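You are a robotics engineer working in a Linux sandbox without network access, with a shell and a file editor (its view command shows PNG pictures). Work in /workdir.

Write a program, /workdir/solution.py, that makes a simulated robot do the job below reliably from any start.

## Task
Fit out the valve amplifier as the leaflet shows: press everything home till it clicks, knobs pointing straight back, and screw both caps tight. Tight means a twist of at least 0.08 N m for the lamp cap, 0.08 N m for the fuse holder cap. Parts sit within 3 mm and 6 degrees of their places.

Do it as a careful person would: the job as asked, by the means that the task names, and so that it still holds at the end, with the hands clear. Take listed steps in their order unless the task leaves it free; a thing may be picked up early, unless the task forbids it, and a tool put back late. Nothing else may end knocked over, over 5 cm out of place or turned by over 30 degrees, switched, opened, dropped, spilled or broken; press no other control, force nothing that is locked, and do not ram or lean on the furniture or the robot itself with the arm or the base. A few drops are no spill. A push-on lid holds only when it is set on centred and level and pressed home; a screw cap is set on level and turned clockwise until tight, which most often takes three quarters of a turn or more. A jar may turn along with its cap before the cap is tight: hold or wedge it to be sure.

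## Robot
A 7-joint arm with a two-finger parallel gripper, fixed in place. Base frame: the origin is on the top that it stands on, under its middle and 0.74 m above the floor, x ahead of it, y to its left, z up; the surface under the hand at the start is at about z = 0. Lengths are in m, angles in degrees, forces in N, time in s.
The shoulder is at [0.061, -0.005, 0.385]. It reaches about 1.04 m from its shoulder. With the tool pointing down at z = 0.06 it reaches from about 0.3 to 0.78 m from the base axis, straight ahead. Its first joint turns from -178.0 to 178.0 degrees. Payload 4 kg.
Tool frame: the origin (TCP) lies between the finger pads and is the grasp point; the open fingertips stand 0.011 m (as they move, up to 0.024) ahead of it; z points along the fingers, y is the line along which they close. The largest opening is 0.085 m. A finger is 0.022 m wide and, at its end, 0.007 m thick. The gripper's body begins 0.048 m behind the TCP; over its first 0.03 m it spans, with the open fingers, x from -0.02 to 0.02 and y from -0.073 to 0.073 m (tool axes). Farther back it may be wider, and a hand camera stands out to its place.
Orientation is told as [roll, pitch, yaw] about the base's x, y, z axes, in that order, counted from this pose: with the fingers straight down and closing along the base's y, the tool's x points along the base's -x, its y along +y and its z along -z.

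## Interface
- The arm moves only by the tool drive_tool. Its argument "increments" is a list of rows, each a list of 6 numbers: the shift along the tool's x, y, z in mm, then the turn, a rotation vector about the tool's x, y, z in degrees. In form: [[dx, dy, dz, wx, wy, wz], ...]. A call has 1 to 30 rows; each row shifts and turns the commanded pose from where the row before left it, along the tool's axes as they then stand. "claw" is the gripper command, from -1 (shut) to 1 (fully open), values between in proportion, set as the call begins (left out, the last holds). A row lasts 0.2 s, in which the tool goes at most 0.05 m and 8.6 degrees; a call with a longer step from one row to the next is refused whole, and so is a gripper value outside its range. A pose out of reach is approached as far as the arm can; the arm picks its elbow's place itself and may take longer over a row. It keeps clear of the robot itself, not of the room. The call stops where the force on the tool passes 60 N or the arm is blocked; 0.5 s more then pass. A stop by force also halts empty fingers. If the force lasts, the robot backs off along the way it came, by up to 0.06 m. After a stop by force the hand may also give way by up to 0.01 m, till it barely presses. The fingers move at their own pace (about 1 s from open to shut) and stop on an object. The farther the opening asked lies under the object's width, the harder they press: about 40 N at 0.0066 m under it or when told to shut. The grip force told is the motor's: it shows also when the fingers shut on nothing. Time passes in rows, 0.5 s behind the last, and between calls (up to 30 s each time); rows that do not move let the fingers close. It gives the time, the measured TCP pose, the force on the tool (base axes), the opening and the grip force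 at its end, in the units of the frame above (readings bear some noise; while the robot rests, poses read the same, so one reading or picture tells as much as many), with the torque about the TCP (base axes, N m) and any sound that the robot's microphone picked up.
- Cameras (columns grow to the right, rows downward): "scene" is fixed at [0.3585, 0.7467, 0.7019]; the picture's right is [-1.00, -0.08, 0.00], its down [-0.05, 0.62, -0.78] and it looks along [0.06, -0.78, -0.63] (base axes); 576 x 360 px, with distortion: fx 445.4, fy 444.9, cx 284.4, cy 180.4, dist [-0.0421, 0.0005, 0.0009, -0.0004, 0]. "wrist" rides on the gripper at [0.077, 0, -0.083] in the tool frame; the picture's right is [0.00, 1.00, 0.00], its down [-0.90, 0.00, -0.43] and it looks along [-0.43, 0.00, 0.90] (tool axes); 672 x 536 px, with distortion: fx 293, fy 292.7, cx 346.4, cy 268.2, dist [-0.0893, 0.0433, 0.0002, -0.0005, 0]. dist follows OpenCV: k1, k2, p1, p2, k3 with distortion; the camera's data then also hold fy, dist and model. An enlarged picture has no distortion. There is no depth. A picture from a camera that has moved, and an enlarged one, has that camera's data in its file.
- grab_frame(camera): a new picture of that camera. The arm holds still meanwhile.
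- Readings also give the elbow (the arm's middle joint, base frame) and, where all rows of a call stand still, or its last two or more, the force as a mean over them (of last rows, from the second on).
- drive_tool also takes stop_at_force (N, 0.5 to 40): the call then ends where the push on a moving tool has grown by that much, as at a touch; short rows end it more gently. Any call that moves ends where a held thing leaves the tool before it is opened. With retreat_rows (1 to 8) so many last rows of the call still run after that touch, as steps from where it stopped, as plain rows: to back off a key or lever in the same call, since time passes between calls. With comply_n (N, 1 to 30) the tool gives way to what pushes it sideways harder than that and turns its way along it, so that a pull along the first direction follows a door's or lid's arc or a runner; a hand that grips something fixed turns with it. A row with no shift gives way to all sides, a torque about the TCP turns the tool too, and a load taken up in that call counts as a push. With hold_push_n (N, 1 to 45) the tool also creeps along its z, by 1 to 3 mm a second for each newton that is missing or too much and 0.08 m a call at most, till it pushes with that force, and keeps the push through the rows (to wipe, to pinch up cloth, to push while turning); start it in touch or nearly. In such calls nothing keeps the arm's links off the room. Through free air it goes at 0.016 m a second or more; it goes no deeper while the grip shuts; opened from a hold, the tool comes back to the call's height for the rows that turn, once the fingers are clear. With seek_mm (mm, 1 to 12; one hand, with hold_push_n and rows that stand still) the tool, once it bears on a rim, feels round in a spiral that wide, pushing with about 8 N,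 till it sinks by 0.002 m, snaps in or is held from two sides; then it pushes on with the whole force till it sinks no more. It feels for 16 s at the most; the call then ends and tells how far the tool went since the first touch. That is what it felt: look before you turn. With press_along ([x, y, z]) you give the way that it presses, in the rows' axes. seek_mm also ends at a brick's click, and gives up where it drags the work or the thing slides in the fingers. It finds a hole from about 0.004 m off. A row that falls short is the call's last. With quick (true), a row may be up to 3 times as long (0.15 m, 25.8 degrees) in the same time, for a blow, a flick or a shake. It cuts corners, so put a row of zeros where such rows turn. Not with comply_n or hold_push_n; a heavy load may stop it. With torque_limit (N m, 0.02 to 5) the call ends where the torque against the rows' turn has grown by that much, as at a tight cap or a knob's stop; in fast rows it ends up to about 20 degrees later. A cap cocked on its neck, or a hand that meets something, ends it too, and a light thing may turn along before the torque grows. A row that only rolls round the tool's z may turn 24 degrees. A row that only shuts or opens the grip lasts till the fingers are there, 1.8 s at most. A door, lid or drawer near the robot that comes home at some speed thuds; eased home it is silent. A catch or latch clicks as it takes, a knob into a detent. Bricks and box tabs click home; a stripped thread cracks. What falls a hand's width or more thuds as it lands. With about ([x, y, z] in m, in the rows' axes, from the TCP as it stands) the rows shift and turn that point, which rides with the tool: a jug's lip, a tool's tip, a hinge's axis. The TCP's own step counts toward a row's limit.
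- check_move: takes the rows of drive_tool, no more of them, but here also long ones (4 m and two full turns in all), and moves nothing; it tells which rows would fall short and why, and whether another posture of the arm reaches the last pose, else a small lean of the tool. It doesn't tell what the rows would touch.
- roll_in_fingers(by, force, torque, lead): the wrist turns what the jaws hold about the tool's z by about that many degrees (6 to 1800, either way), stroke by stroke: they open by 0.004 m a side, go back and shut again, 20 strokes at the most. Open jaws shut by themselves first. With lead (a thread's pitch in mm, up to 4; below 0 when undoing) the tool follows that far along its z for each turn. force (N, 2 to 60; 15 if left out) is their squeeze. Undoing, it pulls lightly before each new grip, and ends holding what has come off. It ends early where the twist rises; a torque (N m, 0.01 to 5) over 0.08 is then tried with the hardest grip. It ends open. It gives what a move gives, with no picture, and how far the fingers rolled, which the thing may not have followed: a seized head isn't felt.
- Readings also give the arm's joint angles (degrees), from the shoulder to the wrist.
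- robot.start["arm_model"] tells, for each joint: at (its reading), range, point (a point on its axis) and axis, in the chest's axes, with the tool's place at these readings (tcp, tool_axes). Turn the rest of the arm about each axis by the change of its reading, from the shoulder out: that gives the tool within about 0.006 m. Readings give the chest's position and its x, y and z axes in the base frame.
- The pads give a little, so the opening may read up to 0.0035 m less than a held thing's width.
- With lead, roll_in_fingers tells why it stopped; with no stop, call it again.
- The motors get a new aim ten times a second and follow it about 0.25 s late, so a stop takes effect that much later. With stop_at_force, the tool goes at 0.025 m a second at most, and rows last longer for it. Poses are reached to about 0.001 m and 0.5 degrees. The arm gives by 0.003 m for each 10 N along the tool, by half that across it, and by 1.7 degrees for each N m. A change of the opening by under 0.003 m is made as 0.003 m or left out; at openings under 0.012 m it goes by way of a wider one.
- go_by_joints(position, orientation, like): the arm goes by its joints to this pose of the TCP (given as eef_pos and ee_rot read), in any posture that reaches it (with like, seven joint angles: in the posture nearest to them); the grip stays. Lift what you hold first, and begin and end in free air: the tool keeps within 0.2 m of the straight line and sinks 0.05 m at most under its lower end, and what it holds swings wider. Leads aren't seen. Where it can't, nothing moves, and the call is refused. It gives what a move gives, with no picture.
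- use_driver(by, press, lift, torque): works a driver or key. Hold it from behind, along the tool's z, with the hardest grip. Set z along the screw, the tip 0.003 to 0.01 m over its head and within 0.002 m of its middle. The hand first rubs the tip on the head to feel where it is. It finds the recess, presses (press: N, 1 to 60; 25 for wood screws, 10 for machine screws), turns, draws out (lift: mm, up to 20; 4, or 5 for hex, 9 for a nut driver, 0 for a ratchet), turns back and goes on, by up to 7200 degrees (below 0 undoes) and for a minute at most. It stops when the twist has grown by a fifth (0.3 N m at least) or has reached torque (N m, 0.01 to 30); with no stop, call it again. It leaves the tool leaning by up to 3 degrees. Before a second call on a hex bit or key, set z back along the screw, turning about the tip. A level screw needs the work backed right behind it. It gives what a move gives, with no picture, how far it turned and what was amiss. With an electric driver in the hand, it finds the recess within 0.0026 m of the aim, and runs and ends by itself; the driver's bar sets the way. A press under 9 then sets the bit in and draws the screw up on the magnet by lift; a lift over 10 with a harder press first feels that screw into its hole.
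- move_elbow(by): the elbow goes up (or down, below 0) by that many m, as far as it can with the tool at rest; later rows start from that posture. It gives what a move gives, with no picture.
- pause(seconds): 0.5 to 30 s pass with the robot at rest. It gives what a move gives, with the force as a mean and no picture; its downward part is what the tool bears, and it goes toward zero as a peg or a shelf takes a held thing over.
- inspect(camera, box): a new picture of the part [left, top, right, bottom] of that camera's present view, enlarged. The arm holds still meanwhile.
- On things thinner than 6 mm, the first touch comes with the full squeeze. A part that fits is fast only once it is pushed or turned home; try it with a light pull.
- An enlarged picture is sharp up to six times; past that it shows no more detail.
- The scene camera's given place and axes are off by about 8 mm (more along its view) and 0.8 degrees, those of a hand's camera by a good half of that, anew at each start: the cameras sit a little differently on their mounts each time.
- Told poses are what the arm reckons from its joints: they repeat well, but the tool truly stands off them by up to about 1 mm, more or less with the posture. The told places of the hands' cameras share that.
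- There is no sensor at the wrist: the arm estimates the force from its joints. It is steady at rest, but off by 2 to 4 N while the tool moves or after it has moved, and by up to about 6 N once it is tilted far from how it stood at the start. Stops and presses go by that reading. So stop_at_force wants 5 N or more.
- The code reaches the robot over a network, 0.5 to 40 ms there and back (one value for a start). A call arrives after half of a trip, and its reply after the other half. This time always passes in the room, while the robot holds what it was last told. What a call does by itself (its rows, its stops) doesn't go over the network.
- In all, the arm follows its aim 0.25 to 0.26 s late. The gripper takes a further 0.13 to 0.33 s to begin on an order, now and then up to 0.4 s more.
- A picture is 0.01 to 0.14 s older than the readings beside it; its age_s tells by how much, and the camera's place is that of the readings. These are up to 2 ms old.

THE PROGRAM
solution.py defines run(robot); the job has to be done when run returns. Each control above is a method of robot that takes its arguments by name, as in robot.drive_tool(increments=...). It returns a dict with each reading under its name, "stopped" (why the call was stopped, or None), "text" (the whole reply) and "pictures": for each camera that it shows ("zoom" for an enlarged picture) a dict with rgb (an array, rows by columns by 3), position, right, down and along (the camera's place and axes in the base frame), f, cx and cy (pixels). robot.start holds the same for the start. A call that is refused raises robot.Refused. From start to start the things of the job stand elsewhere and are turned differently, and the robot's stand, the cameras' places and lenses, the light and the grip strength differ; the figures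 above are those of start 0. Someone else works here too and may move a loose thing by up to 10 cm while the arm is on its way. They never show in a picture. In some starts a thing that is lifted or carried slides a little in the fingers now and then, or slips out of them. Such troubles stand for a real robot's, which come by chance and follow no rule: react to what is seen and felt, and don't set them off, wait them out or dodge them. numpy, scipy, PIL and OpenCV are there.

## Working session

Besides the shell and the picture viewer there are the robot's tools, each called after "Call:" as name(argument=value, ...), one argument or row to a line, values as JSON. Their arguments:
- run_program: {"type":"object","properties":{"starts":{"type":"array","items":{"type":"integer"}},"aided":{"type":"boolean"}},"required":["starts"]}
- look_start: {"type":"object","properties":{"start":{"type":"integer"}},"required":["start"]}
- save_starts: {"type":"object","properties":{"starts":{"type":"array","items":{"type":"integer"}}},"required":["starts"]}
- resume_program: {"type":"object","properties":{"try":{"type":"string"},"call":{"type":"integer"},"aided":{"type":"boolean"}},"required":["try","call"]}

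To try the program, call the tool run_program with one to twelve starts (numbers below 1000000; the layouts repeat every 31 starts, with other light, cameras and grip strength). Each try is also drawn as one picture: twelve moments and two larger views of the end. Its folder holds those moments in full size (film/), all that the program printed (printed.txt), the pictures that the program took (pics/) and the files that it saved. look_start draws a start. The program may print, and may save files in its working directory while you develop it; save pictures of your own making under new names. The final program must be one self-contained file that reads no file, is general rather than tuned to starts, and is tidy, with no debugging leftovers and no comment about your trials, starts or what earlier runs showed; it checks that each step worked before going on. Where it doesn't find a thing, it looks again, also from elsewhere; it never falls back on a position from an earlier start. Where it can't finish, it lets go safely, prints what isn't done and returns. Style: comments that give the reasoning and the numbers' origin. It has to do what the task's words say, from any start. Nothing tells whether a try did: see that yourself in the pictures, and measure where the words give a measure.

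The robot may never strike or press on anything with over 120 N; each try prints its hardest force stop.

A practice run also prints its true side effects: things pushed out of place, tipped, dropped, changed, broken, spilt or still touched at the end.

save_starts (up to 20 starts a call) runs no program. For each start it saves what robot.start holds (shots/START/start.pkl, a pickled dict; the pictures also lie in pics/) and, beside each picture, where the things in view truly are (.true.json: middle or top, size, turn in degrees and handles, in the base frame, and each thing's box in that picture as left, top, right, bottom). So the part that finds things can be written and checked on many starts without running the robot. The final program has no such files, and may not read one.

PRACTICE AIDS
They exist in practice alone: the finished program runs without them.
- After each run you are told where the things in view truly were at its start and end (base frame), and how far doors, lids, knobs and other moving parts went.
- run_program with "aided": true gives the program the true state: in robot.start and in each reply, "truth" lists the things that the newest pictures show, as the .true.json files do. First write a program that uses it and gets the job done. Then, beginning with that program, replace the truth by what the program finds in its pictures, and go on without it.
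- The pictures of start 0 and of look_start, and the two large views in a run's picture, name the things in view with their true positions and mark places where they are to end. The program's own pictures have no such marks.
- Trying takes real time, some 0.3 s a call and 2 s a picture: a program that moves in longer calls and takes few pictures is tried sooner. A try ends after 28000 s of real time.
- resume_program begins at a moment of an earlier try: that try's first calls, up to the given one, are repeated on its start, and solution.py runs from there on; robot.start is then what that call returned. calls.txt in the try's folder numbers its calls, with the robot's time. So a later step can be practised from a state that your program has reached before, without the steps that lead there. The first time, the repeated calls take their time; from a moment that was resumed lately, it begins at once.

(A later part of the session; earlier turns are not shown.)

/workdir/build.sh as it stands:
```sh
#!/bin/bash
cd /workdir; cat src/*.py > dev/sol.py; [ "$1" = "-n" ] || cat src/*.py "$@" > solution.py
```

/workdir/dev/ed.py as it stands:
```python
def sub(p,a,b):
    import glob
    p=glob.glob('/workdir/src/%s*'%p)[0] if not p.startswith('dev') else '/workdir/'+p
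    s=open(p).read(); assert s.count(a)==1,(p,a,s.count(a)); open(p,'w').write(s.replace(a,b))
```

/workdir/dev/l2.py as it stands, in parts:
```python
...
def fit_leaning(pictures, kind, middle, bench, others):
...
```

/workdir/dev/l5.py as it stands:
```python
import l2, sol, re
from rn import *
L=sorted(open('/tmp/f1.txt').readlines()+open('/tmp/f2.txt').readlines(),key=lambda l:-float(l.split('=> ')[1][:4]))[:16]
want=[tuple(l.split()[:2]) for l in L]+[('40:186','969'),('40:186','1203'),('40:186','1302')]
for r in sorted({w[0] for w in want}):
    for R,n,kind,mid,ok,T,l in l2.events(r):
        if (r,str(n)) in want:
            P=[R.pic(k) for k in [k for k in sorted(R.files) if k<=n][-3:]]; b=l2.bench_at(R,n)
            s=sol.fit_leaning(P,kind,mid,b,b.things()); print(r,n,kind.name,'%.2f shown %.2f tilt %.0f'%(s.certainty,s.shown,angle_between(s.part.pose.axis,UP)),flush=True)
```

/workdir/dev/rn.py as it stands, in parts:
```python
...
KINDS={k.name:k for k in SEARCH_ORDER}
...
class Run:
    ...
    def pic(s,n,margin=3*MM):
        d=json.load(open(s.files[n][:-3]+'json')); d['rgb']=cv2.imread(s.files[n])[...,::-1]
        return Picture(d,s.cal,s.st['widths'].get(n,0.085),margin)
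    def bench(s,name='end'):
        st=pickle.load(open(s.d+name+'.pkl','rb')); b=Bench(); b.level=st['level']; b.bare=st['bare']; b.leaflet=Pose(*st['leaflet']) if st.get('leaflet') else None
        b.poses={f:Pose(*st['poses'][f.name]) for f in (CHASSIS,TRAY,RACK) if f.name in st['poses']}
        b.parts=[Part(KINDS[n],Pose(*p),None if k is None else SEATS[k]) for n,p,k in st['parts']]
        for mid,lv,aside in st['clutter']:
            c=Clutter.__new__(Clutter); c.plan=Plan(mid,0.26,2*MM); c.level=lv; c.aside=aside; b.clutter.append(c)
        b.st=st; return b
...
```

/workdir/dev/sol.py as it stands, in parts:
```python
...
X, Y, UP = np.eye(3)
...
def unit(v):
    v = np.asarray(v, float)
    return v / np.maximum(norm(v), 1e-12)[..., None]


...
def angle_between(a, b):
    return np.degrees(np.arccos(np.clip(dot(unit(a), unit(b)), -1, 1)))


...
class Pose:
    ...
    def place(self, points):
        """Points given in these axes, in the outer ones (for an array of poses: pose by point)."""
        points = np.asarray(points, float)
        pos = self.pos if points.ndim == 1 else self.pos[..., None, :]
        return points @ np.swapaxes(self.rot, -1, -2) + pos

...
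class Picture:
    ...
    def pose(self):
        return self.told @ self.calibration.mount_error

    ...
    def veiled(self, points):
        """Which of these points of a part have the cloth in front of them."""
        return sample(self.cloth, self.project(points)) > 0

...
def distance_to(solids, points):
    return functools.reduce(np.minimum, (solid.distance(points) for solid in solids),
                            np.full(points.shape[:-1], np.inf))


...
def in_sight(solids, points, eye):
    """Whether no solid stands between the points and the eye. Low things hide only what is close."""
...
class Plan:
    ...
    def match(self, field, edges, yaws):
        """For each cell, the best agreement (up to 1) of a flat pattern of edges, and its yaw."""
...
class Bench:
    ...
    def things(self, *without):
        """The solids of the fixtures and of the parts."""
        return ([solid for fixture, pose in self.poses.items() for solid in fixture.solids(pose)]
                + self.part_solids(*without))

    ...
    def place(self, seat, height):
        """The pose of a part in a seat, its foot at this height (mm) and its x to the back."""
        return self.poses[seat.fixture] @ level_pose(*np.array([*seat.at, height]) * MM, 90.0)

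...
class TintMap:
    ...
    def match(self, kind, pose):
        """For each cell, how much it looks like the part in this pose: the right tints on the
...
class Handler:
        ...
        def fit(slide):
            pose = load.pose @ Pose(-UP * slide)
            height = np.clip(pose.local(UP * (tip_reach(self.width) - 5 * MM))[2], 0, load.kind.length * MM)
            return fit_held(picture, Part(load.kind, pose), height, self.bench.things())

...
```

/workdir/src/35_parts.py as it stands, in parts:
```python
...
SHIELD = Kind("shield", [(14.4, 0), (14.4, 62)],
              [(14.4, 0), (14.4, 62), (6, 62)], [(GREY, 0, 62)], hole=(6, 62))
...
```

Call:
run_program(
  starts=[190,192,195,193,194,197],
  aided=true,
)

```text
start 190: the program ran to its end; ended at 1052 s after 688 calls; force stops 0; side effects: none; picture: runs/043_start190/film.png
truly, at the start (base frame, m): amplifier chassis middle [0.355, -0.035, 0.057], turned -136.0 degrees; preamp valve middle [0.572, 0.253, 0.041], turned -133.0 degrees; valve shield middle [0.211, -0.281, 0.039], turned -135.0 degrees; preamp valve middle [0.531, 0.21, 0.041], turned -133.0 degrees; valve shield middle [0.165, -0.327, 0.039], turned -135.0 degrees; preamp valve middle [0.458, 0.203, 0.011], turned 24.0 degrees; valve shield middle [0.119, -0.373, 0.039], turned -135.0 degrees; power valve middle [0.618, 0.211, 0.05], turned -133.0 degrees; power valve middle [0.576, 0.167, 0.05], turned -133.0 degrees; rectifier valve middle [0.535, 0.123, 0.055], turned -133.0 degrees; amplifier knob middle [0.178, -0.244, 0.017], turned -115.0 degrees; amplifier knob middle [0.134, -0.288, 0.017], turned -170.0 degrees; amplifier knob middle [0.09, -0.332, 0.017], turned -85.0 degrees; amplifier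 knob middle [0.139, -0.222, 0.017], turned -145.0 degrees; amplifier knob middle [0.095, -0.266, 0.017], turned -105.0 degrees; amplifier knob middle [0.051, -0.31, 0.017], turned 170.0 degrees
truly, at the end (base frame, m): amplifier chassis middle [0.355, -0.035, 0.057], turned -136.0 degrees; mains fuse middle [0.192, -0.098, 0.068], turned -72.0 degrees; preamp valve middle [0.462, 0.071, 0.081], turned -46.0 degrees; valve shield middle [0.211, -0.281, 0.039], turned -135.0 degrees; valve shield middle [0.423, 0.033, 0.083], turned -47.0 degrees; preamp valve middle [0.383, -0.005, 0.081], turned -146.0 degrees; valve shield middle [0.119, -0.373, 0.039], turned -135.0 degrees; power valve middle [0.291, -0.094, 0.094], turned 179.0 degrees; power valve middle [0.338, -0.051, 0.095], turned -166.0 degrees; rectifier valve middle [0.245, -0.137, 0.099], turned 148.0 degrees; amplifier knob middle [0.178, -0.244, 0.017], turned -115.0 degrees; amplifier knob middle [0.134, -0.288, 0.017], turned -170.0 degrees; amplifier knob middle [0.09, -0.332, 0.017], turned -85.0 degrees; amplifier knob middle [0.139, -0.222, 0.017], turned -145.0 degrees; amplifier knob middle [0.095, -0.266, 0.017], turned -105.0 degrees; amplifier knob middle [0.293, 0.0, 0.064], turned -135.0 degrees
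lost []
done 10 t1052 cpu107 calls 688 rss 453 4 troubles 169:the bulb has shifted | 282:the preamp valve is not where it should  | 453:the preamp valve does not stand straight

start 192: the program ran to its end; ended at 1579 s after 1034 calls; force stops 0; side effects: none; picture: runs/043_start192/film.png
truly, at the start (base frame, m): amplifier chassis middle [0.287, 0.262, 0.057], turned -91.0 degrees; preamp valve middle [0.238, 0.632, 0.041], turned -90.0 degrees; valve shield middle [0.354, 0.042, 0.02], turned 142.0 degrees; preamp valve middle [0.19, 0.541, 0.011], turned -97.0 degrees; valve shield middle [0.365, -0.02, 0.022], turned -80.0 degrees; preamp valve middle [0.238, 0.512, 0.041], turned -90.0 degrees; valve shield middle [0.36, -0.154, 0.022], turned -91.0 degrees; power valve middle [0.3, 0.632, 0.05], turned -90.0 degrees; power valve middle [0.3, 0.572, 0.05], turned -90.0 degrees; rectifier valve middle [0.3, 0.512, 0.055], turned -90.0 degrees; amplifier knob middle [0.298, 0.003, 0.017], turned -70.0 degrees; amplifier knob middle [0.298, -0.059, 0.017], turned -125.0 degrees; amplifier knob middle [0.298, -0.121, 0.017], turned -40.0 degrees; amplifier knob middle [0.255, -0.009, 0.017], turned -100.0 degrees; amplifier knob middle [0.255, -0.071, 0.017], turned -60.0 degrees; amplifier knob middle [0.255, -0.133, 0.017], turned -145.0 degrees
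truly, at the end (base frame, m): amplifier chassis middle [0.287, 0.262, 0.057], turned -91.0 degrees; mains fuse middle [0.215, 0.102, 0.068], turned -15.0 degrees; valve shield middle [0.354, 0.042, 0.02], turned 142.0 degrees; preamp valve middle [0.286, 0.302, 0.081], turned 14.0 degrees; valve shield middle [0.287, 0.357, 0.083], turned -29.0 degrees; preamp valve middle [0.288, 0.412, 0.081], turned -105.0 degrees; valve shield middle [0.576, -0.127, 0.014], turned -21.0 degrees; power valve middle [0.282, 0.175, 0.094], turned -56.0 degrees; power valve middle [0.284, 0.237, 0.094], turned -92.0 degrees; rectifier valve middle [0.28, 0.112, 0.099], turned -124.0 degrees; amplifier knob middle [0.298, 0.003, 0.017], turned -70.0 degrees; amplifier knob middle [0.298, -0.059, 0.017], turned -125.0 degrees; amplifier knob middle [0.298, -0.121, 0.017], turned -40.0 degrees; amplifier knob middle [0.255, -0.009, 0.017], turned -100.0 degrees; amplifier knob middle [0.255, -0.071, 0.017], turned -60.0 degrees; amplifier knob middle [0.218, 0.243, 0.064], turned -91.0 degrees
lost []
done 10 t1579 cpu147 calls 1034 rss 458 11 troubles 260:the bulb is not where it should be | 305:the bulb is not where it should be | 474:the preamp valve does not click

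start 195: the program ran to its end; ended at 1209 s after 818 calls; force stops 0; side effects: none; picture: runs/043_start195/film.png
truly, at the start (base frame, m): amplifier chassis middle [0.284, 0.147, 0.057], turned -93.0 degrees; preamp valve middle [0.193, 0.516, 0.011], turned -87.0 degrees; valve shield middle [0.348, -0.1, 0.039], turned -90.0 degrees; preamp valve middle [0.244, 0.474, 0.041], turned -92.0 degrees; valve shield middle [0.348, -0.165, 0.039], turned -90.0 degrees; preamp valve middle [0.242, 0.414, 0.041], turned -92.0 degrees; valve shield middle [0.372, -0.233, 0.022], turned 163.0 degrees; power valve middle [0.308, 0.532, 0.05], turned -92.0 degrees; power valve middle [0.306, 0.472, 0.05], turned -92.0 degrees; rectifier valve middle [0.358, 0.405, 0.015], turned -16.0 degrees; amplifier knob middle [0.298, -0.097, 0.017], turned -70.0 degrees; amplifier knob middle [0.298, -0.159, 0.017], turned -125.0 degrees; amplifier knob middle [0.298, -0.221, 0.017], turned -40.0 degrees; amplifier knob middle [0.255, -0.109, 0.017], turned -100.0 degrees; amplifier knob middle [0.255, -0.171, 0.017], turned -60.0 degrees; amplifier knob middle [0.255, -0.233, 0.017], turned -145.0 degrees
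truly, at the end (base frame, m): amplifier chassis middle [0.284, 0.147, 0.057], turned -93.0 degrees; mains fuse middle [0.206, -0.01, 0.068], turned -48.0 degrees; preamp valve middle [0.284, 0.187, 0.081], turned -171.0 degrees; valve shield middle [0.348, -0.1, 0.039], turned -90.0 degrees; valve shield middle [0.287, 0.242, 0.083], turned -3.0 degrees; preamp valve middle [0.29, 0.297, 0.081], turned -141.0 degrees; valve shield middle [0.372, -0.233, 0.022], turned 163.0 degrees; power valve middle [0.276, 0.06, 0.094], turned -94.0 degrees; power valve middle [0.28, 0.122, 0.094], turned -127.0 degrees; rectifier valve middle [0.273, -0.002, 0.099], turned -68.0 degrees; amplifier knob middle [0.298, -0.097, 0.017], turned -70.0 degrees; amplifier knob middle [0.298, -0.159, 0.017], turned -125.0 degrees; amplifier knob middle [0.298, -0.221, 0.017], turned -40.0 degrees; amplifier knob middle [0.255, -0.109, 0.017], turned -100.0 degrees; amplifier knob middle [0.255, -0.171, 0.017], turned -60.0 degrees; amplifier knob middle [0.214, 0.13, 0.064], turned -93.0 degrees
lost []
done 10 t1209 cpu130 calls 818 rss 503 7 troubles 283:the preamp valve is not where it should  | 375:the preamp valve does not stand straight | 475:the preamp valve does not stand straight

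start 193: the program ran to its end; ended at 1140 s after 725 calls; force stops 0; side effects: none; picture: runs/043_start193/film.png
truly, at the start (base frame, m): amplifier chassis middle [0.288, 0.216, 0.057], turned -89.0 degrees; preamp valve middle [0.192, 0.599, 0.011], turned 164.0 degrees; valve shield middle [0.392, 0.0, 0.014], turned 68.0 degrees; preamp valve middle [0.238, 0.522, 0.041], turned -90.0 degrees; valve shield middle [0.372, -0.123, 0.022], turned 95.0 degrees; preamp valve middle [0.238, 0.462, 0.041], turned -90.0 degrees; valve shield middle [0.384, -0.204, 0.021], turned 18.0 degrees; power valve middle [0.3, 0.582, 0.05], turned -90.0 degrees; power valve middle [0.3, 0.522, 0.05], turned -90.0 degrees; rectifier valve middle [0.3, 0.462, 0.055], turned -90.0 degrees; amplifier knob middle [0.298, -0.047, 0.017], turned -70.0 degrees; amplifier knob middle [0.298, -0.109, 0.017], turned -125.0 degrees; amplifier knob middle [0.298, -0.171, 0.017], turned -40.0 degrees; amplifier knob middle [0.255, -0.059, 0.017], turned -100.0 degrees; amplifier knob middle [0.255, -0.121, 0.017], turned -60.0 degrees; amplifier knob middle [0.255, -0.183, 0.017], turned -145.0 degrees
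truly, at the end (base frame, m): amplifier chassis middle [0.288, 0.216, 0.057], turned -89.0 degrees; mains fuse middle [0.223, 0.053, 0.068], turned -31.0 degrees; preamp valve middle [0.286, 0.256, 0.081], turned 62.0 degrees; valve shield middle [0.392, 0.0, 0.014], turned 68.0 degrees; valve shield middle [0.372, -0.123, 0.022], turned 95.0 degrees; preamp valve middle [0.284, 0.366, 0.081], turned -73.0 degrees; valve shield middle [0.285, 0.311, 0.083], turned -8.0 degrees; power valve middle [0.289, 0.193, 0.095], turned -149.0 degrees; power valve middle [0.288, 0.129, 0.094], turned -104.0 degrees; rectifier valve middle [0.289, 0.066, 0.099], turned -134.0 degrees; amplifier knob middle [0.298, -0.047, 0.017], turned -70.0 degrees; amplifier knob middle [0.298, -0.109, 0.017], turned -125.0 degrees; amplifier knob middle [0.298, -0.171, 0.017], turned -40.0 degrees; amplifier knob middle [0.255, -0.059, 0.017], turned -100.0 degrees; amplifier knob middle [0.255, -0.121, 0.017], turned -60.0 degrees; amplifier knob middle [0.221, 0.194, 0.064], turned -88.0 degrees
lost []
done 10 t1140 cpu111 calls 725 rss 457 4 troubles 324:the preamp valve does not stand straight | 404:the preamp valve does not stand straight | 481:the preamp valve is not where it should

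start 194: the program ran to its end; ended at 1230 s after 807 calls; force stops 0; side effects: none; picture: runs/043_start194/film.png
truly, at the start (base frame, m): amplifier chassis middle [0.287, 0.215, 0.057], turned -96.0 degrees; preamp valve middle [0.238, 0.582, 0.041], turned -90.0 degrees; valve shield middle [0.357, -0.069, 0.022], turned -157.0 degrees; preamp valve middle [0.19, 0.514, 0.011], turned 80.0 degrees; valve shield middle [0.348, -0.115, 0.039], turned -90.0 degrees; preamp valve middle [0.238, 0.462, 0.041], turned -90.0 degrees; valve shield middle [0.411, -0.199, 0.014], turned -2.0 degrees; power valve middle [0.3, 0.582, 0.05], turned -90.0 degrees; power valve middle [0.3, 0.522, 0.05], turned -90.0 degrees; rectifier valve middle [0.3, 0.462, 0.055], turned -90.0 degrees; amplifier knob middle [0.298, -0.047, 0.017], turned -70.0 degrees; amplifier knob middle [0.298, -0.109, 0.017], turned -125.0 degrees; amplifier knob middle [0.298, -0.171, 0.017], turned -40.0 degrees; amplifier knob middle [0.25, -0.08, 0.017], turned 89.0 degrees; amplifier knob middle [0.255, -0.121, 0.017], turned -60.0 degrees; amplifier knob middle [0.255, -0.183, 0.017], turned -145.0 degrees
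truly, at the end (base frame, m): amplifier chassis middle [0.287, 0.215, 0.057], turned -96.0 degrees; mains fuse middle [0.203, 0.061, 0.068], turned 4.0 degrees; preamp valve middle [0.3, 0.365, 0.081], turned -82.0 degrees; valve shield middle [0.356, -0.073, 0.022], turned -100.0 degrees; preamp valve middle [0.289, 0.255, 0.081], turned -125.0 degrees; valve shield middle [0.295, 0.31, 0.083], turned -5.0 degrees; valve shield middle [0.411, -0.199, 0.014], turned -2.0 degrees; power valve middle [0.277, 0.129, 0.094], turned -125.0 degrees; power valve middle [0.283, 0.191, 0.094], turned 17.0 degrees; rectifier valve middle [0.27, 0.067, 0.099], turned -178.0 degrees; amplifier knob middle [0.298, -0.047, 0.017], turned -70.0 degrees; amplifier knob middle [0.298, -0.109, 0.017], turned -125.0 degrees; amplifier knob middle [0.298, -0.171, 0.017], turned -40.0 degrees; amplifier knob middle [0.25, -0.08, 0.017], turned 89.0 degrees; amplifier knob middle [0.218, 0.201, 0.064], turned -95.0 degrees; amplifier knob middle [0.255, -0.183, 0.017], turned -145.0 degrees
lost []
done 10 t1230 cpu131 calls 807 rss 575 5 troubles 336:the preamp valve does not click | 416:the preamp valve does not stand straight | 516:the preamp valve does not stand straight

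start 197: the program ran to its end; ended at 1082 s after 713 calls; force stops 0; side effects: none; picture: runs/043_start197/film.png
truly, at the start (base frame, m): amplifier chassis middle [0.282, 0.212, 0.057], turned -87.0 degrees; preamp valve middle [0.172, 0.605, 0.011], turned 157.0 degrees; valve shield middle [0.348, -0.05, 0.039], turned -90.0 degrees; preamp valve middle [0.237, 0.515, 0.041], turned -93.0 degrees; valve shield middle [0.348, -0.115, 0.039], turned -90.0 degrees; preamp valve middle [0.19, 0.504, 0.01], turned 155.0 degrees; valve shield middle [0.348, -0.18, 0.039], turned -90.0 degrees; power valve middle [0.302, 0.572, 0.05], turned -93.0 degrees; power valve middle [0.299, 0.512, 0.05], turned -93.0 degrees; rectifier valve middle [0.296, 0.452, 0.055], turned -93.0 degrees; amplifier knob middle [0.298, -0.047, 0.017], turned -70.0 degrees; amplifier knob middle [0.298, -0.109, 0.017], turned -125.0 degrees; amplifier knob middle [0.298, -0.171, 0.017], turned -40.0 degrees; amplifier knob middle [0.255, -0.059, 0.017], turned -100.0 degrees; amplifier knob middle [0.255, -0.121, 0.017], turned -60.0 degrees; amplifier knob middle [0.255, -0.183, 0.017], turned -145.0 degrees
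truly, at the end (base frame, m): amplifier chassis middle [0.282, 0.212, 0.057], turned -87.0 degrees; mains fuse middle [0.222, 0.047, 0.068], turned -44.0 degrees; valve shield middle [0.348, -0.05, 0.039], turned -90.0 degrees; preamp valve middle [0.273, 0.361, 0.081], turned 154.0 degrees; valve shield middle [0.275, 0.307, 0.083], turned -42.0 degrees; preamp valve middle [0.278, 0.252, 0.081], turned -98.0 degrees; valve shield middle [0.348, -0.18, 0.039], turned -90.0 degrees; power valve middle [0.282, 0.187, 0.095], turned -147.0 degrees; power valve middle [0.284, 0.125, 0.094], turned -117.0 degrees; rectifier valve middle [0.287, 0.062, 0.099], turned -159.0 degrees; amplifier knob middle [0.298, -0.047, 0.017], turned -70.0 degrees; amplifier knob middle [0.215, 0.188, 0.064], turned -87.0 degrees; amplifier knob middle [0.298, -0.171, 0.017], turned -40.0 degrees; amplifier knob middle [0.255, -0.059, 0.017], turned -100.0 degrees; amplifier knob middle [0.255, -0.121, 0.017], turned -60.0 degrees; amplifier knob middle [0.255, -0.183, 0.017], turned -145.0 degrees
lost []
done 10 t1082 cpu105 calls 713 rss 398 4 troubles 289:the preamp valve does not stand straight | 371:the preamp valve does not stand straight | 467:the preamp valve is not where it should
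```

```bash
cd /workdir/runs; grep -h "check_seat" 043_start19*/ev.txt | cut -d' ' -f4- | sed 's/T(.*)//' | sort | awk '{printf "%s; ", $0} END{print ""}' | sed 's/ valve//g; s/  */ /g' | fold -w 4000; for s in 190 193 197; do awk '/== seat 16/,/== seat 17/' 043_start$s/ev.txt | grep -v "refit\| grip\|study" | cut -c1-120; done
```

```text
bulb empty up 0.12/1 lean 0.21/147 ; bulb empty up 0.12/1 lean 0.34/142 ; bulb empty up 0.13/1 lean 0.19/146 ; bulb empty up 0.14/0 lean 0.31/141 ; bulb empty up 0.14/1 lean 0.19/145 ; bulb empty up 0.15/1 lean 0.24/151 ; fuse cap LOOSE up 0.26/1 lean 0.60/179 ; fuse cap LOOSE up 0.27/1 lean 0.56/180 ; fuse cap empty up 0.24/2 lean 0.43/179 ; fuse cap empty up 0.25/0 lean 0.42/174 ; fuse cap empty up 0.25/1 lean 0.37/174 ; fuse cap empty up 0.27/2 lean 0.43/180 ; fuse empty up 0.33/1 lean 0.24/31 ; fuse empty up 0.35/1 lean 0.27/30 ; fuse empty up 0.42/1 lean 0.36/32 ; fuse empty up 0.44/0 lean 0.11/16 ; fuse empty up 0.44/2 lean 0.18/151 ; fuse empty up 0.49/1 lean 0.22/152 ; knob empty up 0.05/0 lean 0.09/141 ; knob empty up 0.05/1 lean 0.05/124 ; knob empty up 0.05/1 lean 0.08/43 ; knob empty up 0.05/1 lean 0.08/53 ; knob empty up 0.06/0 lean 0.06/53 ; knob empty up 0.06/1 lean 0.02/58 ; knob empty up 0.06/1 lean 0.04/152 ; knob empty up 0.06/2 lean 0.06/159 ; knob empty up 0.07/1 lean 0.05/56 ; knob empty up 0.07/1 lean 0.07/157 ; knob empty up 0.07/2 lean 0.07/42 ; knob empty up 0.08/1 lean 0.09/144 ; lamp cap empty up 0.10/1 lean 0.16/149 ; lamp cap empty up 0.11/1 lean 0.13/158 ; lamp cap empty up 0.11/1 lean 0.16/171 ; lamp cap empty up 0.11/2 lean 0.16/144 ; lamp cap empty up 0.12/1 lean 0.13/139 ; lamp cap empty up 0.12/1 lean 0.18/147 ; power LOOSE up 0.24/1 lean 0.60/10 /10; power LOOSE up 0.26/1 lean 0.65/8 /8; power LOOSE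 up 0.30/1 lean 0.64/7 /7; power empty up 0.12/0 lean 0.08/49 ; power empty up 0.12/1 lean 0.05/51 ; power empty up 0.12/1 lean 0.09/52 ; power empty up 0.12/2 lean 0.07/49 ; power empty up 0.13/1 lean 0.07/35 ; power empty up 0.13/2 lean 0.09/41 ; preamp IN up 0.64/4 /5; preamp IN up 0.69/1 /2; preamp IN up 0.69/3 /3; preamp IN up 0.72/2 /2; preamp LOOSE up 0.17/3 lean 0.63/25 /25; preamp LOOSE up 0.20/1 lean 0.68/24 /24; preamp LOOSE up 0.21/2 lean 0.65/24 /24; preamp LOOSE up 0.22/3 lean 0.73/24 /24; preamp LOOSE up 0.24/5 lean 0.63/26 /25; preamp LOOSE up 0.26/4 lean 0.64/30 /31; preamp LOOSE up 0.27/1 lean 0.69/24 /25; preamp LOOSE up 0.27/3 lean 0.60/28 /29; preamp LOOSE up 0.27/3 lean 0.68/24 /24; preamp LOOSE up 0.28/3 lean 0.70/25 /25; preamp LOOSE up 0.29/1 lean 0.70/25 /25; preamp LOOSE up 0.38/3 lean 0.67/13 /13; preamp LOOSE up 0.41/4 lean 0.60/9 /9; preamp LOOSE up 0.44/3 lean 0.63/8 /8; preamp LOOSE up 0.46/4 lean 0.69/9 /9; preamp LOOSE up 0.58/6 lean 0.57/6 /6; preamp empty up 0.13/1 lean 0.33/148 ; preamp empty up 0.13/1 lean 0.37/149 ; preamp empty up 0.15/1 lean 0.23/149 ; preamp empty up 0.15/1 lean 0.35/34 ; preamp empty up 0.15/2 lean 0.29/147 ; preamp empty up 0.18/1 lean 0.32/152 ; rectifier LOOSE up 0.21/3 lean 0.53/8 /8; rectifier LOOSE up 0.22/1 lean 0.53/8 /8; rectifier LOOSE up 0.22/1 lean 0.53/8 /8; rectifier LOOSE up 0.23/3 lean 0.63/8 /8; rectifier LOOSE up 0.28/1 lean 0.56/7 /7; rectifier LOOSE up 0.32/2 lean 0.63/6 /6; rectifier empty up 0.09/0 lean 0.09/168 ; rectifier empty up 0.09/1 lean 0.07/167 ; rectifier empty up 0.09/2 lean 0.06/166 ; rectifier empty up 0.10/1 lean 0.08/37 ; rectifier empty up 0.10/2 lean 0.09/170 ; rectifier empty up 0.10/2 lean 0.09/36 ; shield empty up 0.19/1 lean 0.22/170 ; shield empty up 0.19/2 lean 0.24/158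 ; shield empty up 0.20/1 lean 0.20/159 ; shield empty up 0.20/1 lean 0.21/159 ; shield empty up 0.21/0 lean 0.21/27 ; shield empty up 0.22/1 lean 0.25/158 ; 
522 t819 == seat 16 power valve
522 t819 PLAN power valve (575 164 50) up1 c0.2 a8 h40 tilt8 -> seat cpu0
525 t823  glance power valve 73/86 d (0.3 0.2 -0.0) a0.3 z9.7  T(-0.4 -2.2 0.2)/0 
533 t835  held 71/86 d (-0.2 -1.2 -0.6) a0.2  TAKEN T(-1.4 -2.2 0.1)/0
540 t841 LEAN power valve 7.2
542 t842  held 31/67 d (-1.9 0.6 15.1) a2.9  TAKEN T(-6.9 0.1 17.6)/7
548 t849  inserted foot (-1.1 0.6 50.6) clicks 1
560 t867 check_seat power valve empty up 0.12/1 lean 0.05/51 
560 t867 == seat 17 power valve
566 t911 == seat 16 power valve
566 t911 PLAN power valve (297 581 48) up0 c0.2 a0 h40 tilt0 -> seat cpu0
570 t917  glance power valve 69/71 d (0.7 0.0 -0.0) a0.1 z8.4  T(-1.5 0.1 -1.1)/0 
578 t930  held 69/87 d (-0.6 0.2 -0.1) a0.2  TAKEN T(-1.0 1.2 -0.4)/0
585 t938 LEAN power valve 9.2
587 t939  held 23/61 d (1.2 1.3 9.9) a2.9  TAKEN T(-6.2 -4.4 10.8)/9
593 t945  inserted foot (-1.6 -2.0 48.0) clicks 1
604 t962 check_seat power valve empty up 0.13/2 lean 0.09/41 
604 t962 == seat 17 power valve
558 t860 == seat 16 power valve
558 t860 PLAN power valve (303 572 49) up0 c0.2 a0 h40 tilt0 -> seat cpu0
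561 t866  glance power valve 71/78 d (1.1 0.1 0.0) a0.2 z8.9  T(1.3 0.6 -0.6)/0 
569 t877  held 71/88 d (0.2 -0.4 0.5) a0.8  TAKEN T(0.8 1.1 0.7)/0
576 t884 LEAN power valve 7.7
578 t885  held 53/81 d (-1.4 -1.0 -4.8) a5.1  TAKEN T(-2.0 -0.6 -3.1)/7
584 t892  inserted foot (-1.2 -0.6 51.0) clicks 1
595 t908 check_seat power valve empty up 0.12/0 lean 0.08/49 
595 t908 == seat 17 power valve
```

```bash
cd /workdir/runs; grep -v "refit\| grip\|study\|calib\|align\|located" 043_start192/ev.txt | awk '/== seat 7/,/== seat 16/' | cut -c1-118 | grep -v "^[0-9]* t[0-9]*  \(held\|sound\)" | head -90
```

```text
226 t399 == seat 7 bulb
226 t399 PLAN bulb (259 -186 4) LY-165/88 c18.2 END a90 h13 tilt2 -> lay cpu3
230 t411  glance bulb 92/90 d (-0.5 -0.7 0.0) a0.0 z3.7   
247 t439  glance bulb 10/0 d (-1.0 0.1 -0.0) a3.2 z6.0   FAIL
260 t458  glance3 bulb 20/10 d (-2.4 -7.2 1.2) a0.3 z6.0   FAIL
260 t458 TROUBLE the bulb is not where it should be
289 t497 examine bulb (441 -104 3) LY-34/88 90/82 ok 
289 t497 PLAN bulb (441 -104 3) LY-34/88 c7.1 a45 h14 tilt43 -> seat cpu1
294 t510  glance bulb 13/0 d (-1.3 -3.7 -0.0) a0.3 z2.6   FAIL
305 t525  glance3 bulb 6/0 d (-2.4 3.5 0.3) a1.3 z2.6   FAIL
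305 t525 TROUBLE the bulb is not where it should be
337 t574 examine bulb (499 -98 3) LY37/87 73/80 ok 
337 t574 PLAN bulb (499 -98 3) LY37/87 c11.5 a90 h26 tilt3 -> lay cpu3
342 t588  glance bulb 97/89 d (-0.7 -0.4 0.0) a0.9 z3.0   
359 t610  glance bulb 98/79 d (-0.3 -0.1 -0.3) a2.0 z3.8   
359 t610 PLAN bulb (480 -89 4) LY-58/86 c5.0 a30 h14 tilt56 -> seat cpu1
365 t623  glance bulb 93/89 d (-0.6 1.2 -0.0) a0.4 z3.8   
383 t645  inserted foot (-0.1 0.5 59.2) clicks 0
386 t647  glance bulb 94/55 d (0.3 0.9 -0.0) a0.2 z52.5   
395 t658  top press True
407 t678 check_seat fuse cap empty up 0.25/1 lean 0.37/174 
418 t700 check_seat lamp cap empty up 0.10/1 lean 0.16/149 
418 t700 == seat 10 preamp valve
418 t700 PLAN preamp valve (240 512 39) up0 c0.2 a0 h24 tilt0 -> seat cpu0
421 t707  glance preamp valve 70/79 d (-1.8 0.4 0.0) a0.1 z11.6  T(0.8 0.7 -1.9)/0 
436 t722 LEAN preamp valve 3.9
436 t722  inserted foot (-0.2 -0.8 60.0) clicks 0
439 t725  glance preamp valve 76/82 d (0.1 0.3 0.9) a1.8 z59.1  T(1.2 0.5 -1.4)/2 
448 t739 check_seat preamp valve IN up 0.69/1  T(1.5 1.0 -1.3)/2
462 t760  top press False
474 t781 check_seat preamp valve IN up 0.72/2  T(1.7 0.5 -1.6)/2
474 t781 TROUBLE the preamp valve does not click
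492 t800 PLAN preamp valve (289 413 83) up1 c0.2 a0 h24 tilt1 -> seat cpu0
498 t810  glance preamp valve 80/79 d (0.4 -0.6 -0.0) a0.1 z55.6  T(1.7 0.4 -1.9)/2 
513 t827  inserted foot (-0.2 -0.4 51.9) clicks 1
526 t845 check_seat preamp valve empty up 0.18/1 lean 0.32/152 
526 t845 == seat 11 preamp valve
526 t845 PLAN preamp valve (235 632 39) up1 c0.2 a0 h24 tilt1 -> seat cpu0
530 t854  glance preamp valve 73/74 d (3.1 -0.0 0.0) a0.1 z11.6  T(0.8 0.6 -1.9)/0 
530 t854 TROUBLE the preamp valve has shifted
532 t857 PLAN preamp valve (238 632 39) up1 c0.2 a0 h24 tilt1 -> seat cpu0
535 t860  glance preamp valve 75/74 d (0.1 -0.1 -0.0) a0.2 z11.6  T(1.0 0.6 -1.9)/0 
550 t878 LEAN preamp valve 17.4
550 t878  inserted foot (0.1 -0.4 59.8) clicks 0
553 t881  glance preamp valve 42/44 d (0.7 2.1 -0.5) a0.8 z58.2  T(-2.5 -5.3 -0.3)/24 FAIL
564 t898  glance3 preamp valve 28/45 d (-0.5 -1.2 0.5) a1.6 z58.2  T(-2.5 -5.3 -0.3)/24 FAIL
564 t898 TROUBLE the preamp valve is not where it should be
576 t917   leaning fit 0.73
576 t917 check_seat preamp valve LOOSE up 0.22/3 lean 0.73/24 T(1.0 1.0 -1.2)/24
593 t938 PLAN preamp valve (292 364 84) up24 c0.3 a0 h24 tilt24 -> seat cpu0
599 t949  glance preamp valve 74/72 d (-0.3 0.2 0.0) a0.2 z59.8  T(0.6 1.3 -1.1)/24 
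614 t965  inserted foot (-0.2 0.1 52.1) clicks 1
616 t968 == seat 12 preamp valve
616 t968 PLAN preamp valve (191 541 9) LY-96/90 c6.4 END a90 h27 tilt0 -> lay cpu2
621 t979  glance preamp valve 78/90 d (0.5 -0.7 0.0) a1.4 z9.6  T(0.9 -0.1 -1.2)/90 
634 t1001  glance preamp valve 52/80 d (-2.7 1.5 0.1) a1.3 z10.2  T(4.8 1.3 -0.9)/90 
634 t1001 PLAN preamp valve (116 361 10) LY91/90 c3.5 a45 h38 tilt45 -> seat cpu0
638 t1008  glance preamp valve 70/41 d (-7.3 0.9 -0.1) a6.3 z10.1  T(0.5 2.0 -0.9)/90 
638 t1008 TROUBLE the preamp valve has shifted
640 t1011 PLAN preamp valve (112 362 10) LY85/90 c3.5 a45 h38 tilt45 -> seat cpu0
644 t1015  glance preamp valve 72/47 d (-0.6 -0.1 -0.1) a0.9 z10.0  T(0.4 1.9 -0.9)/90 
662 t1041 LEAN preamp valve 16.5
662 t1041  inserted foot (0.4 -1.4 60.3) clicks 0
665 t1043  glance preamp valve 50/93 d (-2.4 -0.2 -0.4) a0.2 z57.7  T(5.5 -2.6 -0.8)/25 
674 t1053   leaning fit 0.70
674 t1053 check_seat preamp valve LOOSE up 0.29/1 lean 0.70/25 T(1.2 0.0 -2.7)/25
674 t1053 TROUBLE the preamp valve does not stand straight in its socket
691 t1073 PLAN preamp valve (280 306 84) up25 c0.4 a0 h24 tilt25 -> seat cpu0
697 t1087  glance preamp valve 79/84 d (-0.4 0.0 0.0) a0.2 z59.2  T(1.1 0.6 -1.9)/25 
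713 t1108  inserted foot (0.1 -0.0 52.7) clicks 1
727 t1127 check_seat shield empty up 0.21/0 lean 0.21/27 
727 t1127 == seat 14 shield
727 t1127 PLAN shield (360 -154 20) LY177/89 c4.5 END a90 h31 tilt1 -> lay cpu4
731 t1141  glance shield 87/92 d (-0.9 0.1 -0.1) a0.4 z19.8  T(-0.0 -0.1 -1.4)/89 
737 t1151 HEARD thud
737 t1151 STOP stopped in row 16: the held thing left the tool; the commanded pose is now the measured one
737 t1151 TROUBLE the part slipped out of the fingers
765 t1186 examine shield (577 -126 11) LY69/90 66/69 ok T(1.2 0.0 -2.5)/90
765 t1186 PLAN shield (365 -20 19) LY-173/89 c8.4 a90 h40 tilt1 -> lay cpu3
769 t1196  glance shield 87/92 d (0.2 1.2 -0.0) a0.3 z19.4  T(0.9 0.1 -2.1)/89 
783 t1218  glance shield 84/77 d (-2.5 0.8 -0.5) a1.3 z11.0  T(1.4 -0.8 -2.4)/90 
783 t1218 PLAN shield (447 -88 11) LY-59/89 c2.1 a45 h28 tilt44 -> seat cpu1
788 t1229  glance shield 80/11 d (-0.9 3.0 0.1) a0.3 z11.1  T(0.6 2.3 -2.3)/90 
788 t1229 TROUBLE the shield has shifted
790 t1232 PLAN shield (446 -85 11) LY-59/89 c2.0 a45 h28 tilt44 -> seat cpu1
794 t1236  glance shield 80/13 d (0.1 0.1 0.2) a0.1 z11.3  T(0.7 2.4 -2.1)/90 
809 t1268 STOP stopped in row 2: it sank and bears again, or is held from two sides; the commanded pose is now the mea
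812 t1272  inserted foot (-3.0 -0.7 51.6) clicks 0
815 t1274  glance shield 96/98 d (1.5 -1.7 -0.5) a1.7 z51.3  T(1.9 0.2 -2.8)/0 
828 t1297  top press True
```

```bash
cd /workdir/dev; python3 - <<'E'
from ed import sub
sub('57','''    best = max(fits, key=lambda fit: fit.score)
    # So many trials make chance fits better by 0.07, and more so where little of the part is in sight.
    hull = best.part.pose.place(kind.hull)
    shown = np.mean([in_sight(others, hull, p.pose.pos) & ~p.veiled(hull) for p in pictures])
    best.edges -= 0.07 + max(0, 0.6 - shown)
    return best
''','''    for fit in fits:
        # So many trials make chance fits better by 0.07, and more so where little of a part is in sight.
        hull = fit.part.pose.place(kind.hull)
        shown = np.mean([in_sight(others, hull, p.pose.pos) & ~p.veiled(hull) for p in pictures])
        fit.edges -= 0.07 + max(0, 0.6 - shown)
        if distance_to(others, fit.part.middle) < 0:  # the fuse holder is much like its cap upside down
            fit.edges = 0.0
    return max(fits, key=lambda fit: fit.score)
''')
E
cd ..; ./build.sh -n; cd dev; cat > l6.py <<'E'
import l2, sol, re
from rn import *
for s in (190,192,193,194,195,197):
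    R=Run('43:%d'%s)
    for l in open(R.d+'ev.txt'):
        m=re.match(r'(\d+) t\d+ check_seat (fuse cap|preamp valve LOOSE|rectifier LOOSE)',l)
        if m and (s in(190,193) or m[2]=='fuse cap'):
            n=int(m[1]); P=[R.pic(k) for k in [k for k in sorted(R.files) if k<=n][-3:]]; b=R.bench('end')
            kind=KINDS[m[2].replace(' LOOSE','')]; b.parts=[p for p in b.parts if p.kind not in (kind,SHIELD) or not p.seat]
            def tri(P):
                A=0;B=0
                for p in P:
                    d=unit(p.pose.rot@np.r_[(p.size/2-p.centre)/p.focal,1]); M=np.eye(3)-np.outer(d,d); A=A+M; B=B+M@p.pose.pos
                return np.linalg.solve(A,B)
            f=sol.fit_leaning(P,kind,tri(P),b,b.things()); print(s,l.strip()[:75],'=> %.2f/%.0f'%(f.certainty,angle_between(f.part.pose.axis,UP)),flush=True)
E
python3 l6.py; python3 l5.py | awk '{print}' | head -0; sed -i "s/ shown %.2f tilt/ tilt/; s/s.certainty,s.shown,/s.certainty,/" l5.py; python3 l5.py
```

```text
190 240 t412 check_seat fuse cap empty up 0.24/2 lean 0.43/179 => 0.00/175
190 292 t495 check_seat preamp valve LOOSE up 0.17/3 lean 0.63/25 T(-2.1 -1.6 - => 0.64/25
190 453 t724 check_seat preamp valve LOOSE up 0.27/3 lean 0.60/28 T(-1.8 -1.0 0 => 0.60/28
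190 637 t977 check_seat rectifier LOOSE up 0.22/1 lean 0.53/8 T(-1.9 -1.4 1.2)/ => 0.52/8
192 407 t678 check_seat fuse cap empty up 0.25/1 lean 0.37/174 => 0.00/173
193 282 t492 check_seat fuse cap empty up 0.25/0 lean 0.42/174 => 0.00/1
193 324 t556 check_seat preamp valve LOOSE up 0.41/4 lean 0.60/9 T(-1.2 0.1 -0. => 0.60/9
193 404 t663 check_seat preamp valve LOOSE up 0.58/6 lean 0.57/6 T(-0.8 0.6 -0. => 0.57/6
193 493 t794 check_seat preamp valve LOOSE up 0.21/2 lean 0.65/24 T(-0.4 0.1 -1 => 0.65/24
193 684 t1079 check_seat rectifier LOOSE up 0.21/3 lean 0.53/8 T(-0.6 0.7 -0.1) => 0.53/8
194 270 t450 check_seat fuse cap empty up 0.27/2 lean 0.43/180 => 0.00/1
195 241 t398 check_seat fuse cap LOOSE up 0.27/1 lean 0.56/180 => 0.00/1
197 245 t406 check_seat fuse cap LOOSE up 0.26/1 lean 0.60/179 => 0.00/179
35:161 692 lamp cap 0.45 tilt 63
35:161 846 lamp cap 0.52 tilt 119
35:161 916 lamp cap 0.48 tilt 62
35:166 408 fuse 0.41 tilt 150
35:166 682 fuse 0.38 tilt 141
35:166 907 fuse 0.34 tilt 118
35:166 918 fuse 0.28 tilt 43
35:167 397 knob 0.11 tilt 129
35:167 552 knob 0.13 tilt 157
35:167 654 knob 0.07 tilt 40
35:167 1462 knob -0.01 tilt 140
35:167 2960 knob 0.02 tilt 25
40:186 969 preamp valve 0.60 tilt 25
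40:186 1116 preamp valve 0.34 tilt 139
40:186 1203 preamp valve 0.58 tilt 25
40:186 1302 preamp valve 0.57 tilt 25
40:186 1355 preamp valve 0.36 tilt 132
40:186 1587 preamp valve 0.36 tilt 130
40:186 2031 preamp valve 0.32 tilt 128Traceback (most recent call last):
  File "/workdir/dev/l5.py", line 9, in <module>
    s=sol.fit_leaning(P,kind,mid,b,b.things()); print(r,n,kind.name,'%.2f shown %.2f tilt %.0f'%(s.certainty,s.shown,angle_between(s.part.pose.axis,UP)),flush=True)
                                                                                                             ^^^^^^^
AttributeError: 'Sighting' object has no attribute 'shown'
```

```bash
cd /workdir; ./build.sh; awk 'length>110' solution.py | wc -l; python3 -c "import solution"; grep -n "experiment\|Spy\|truth" solution.py; cp solution.py dev/clean_044.py
```

```text
0
```

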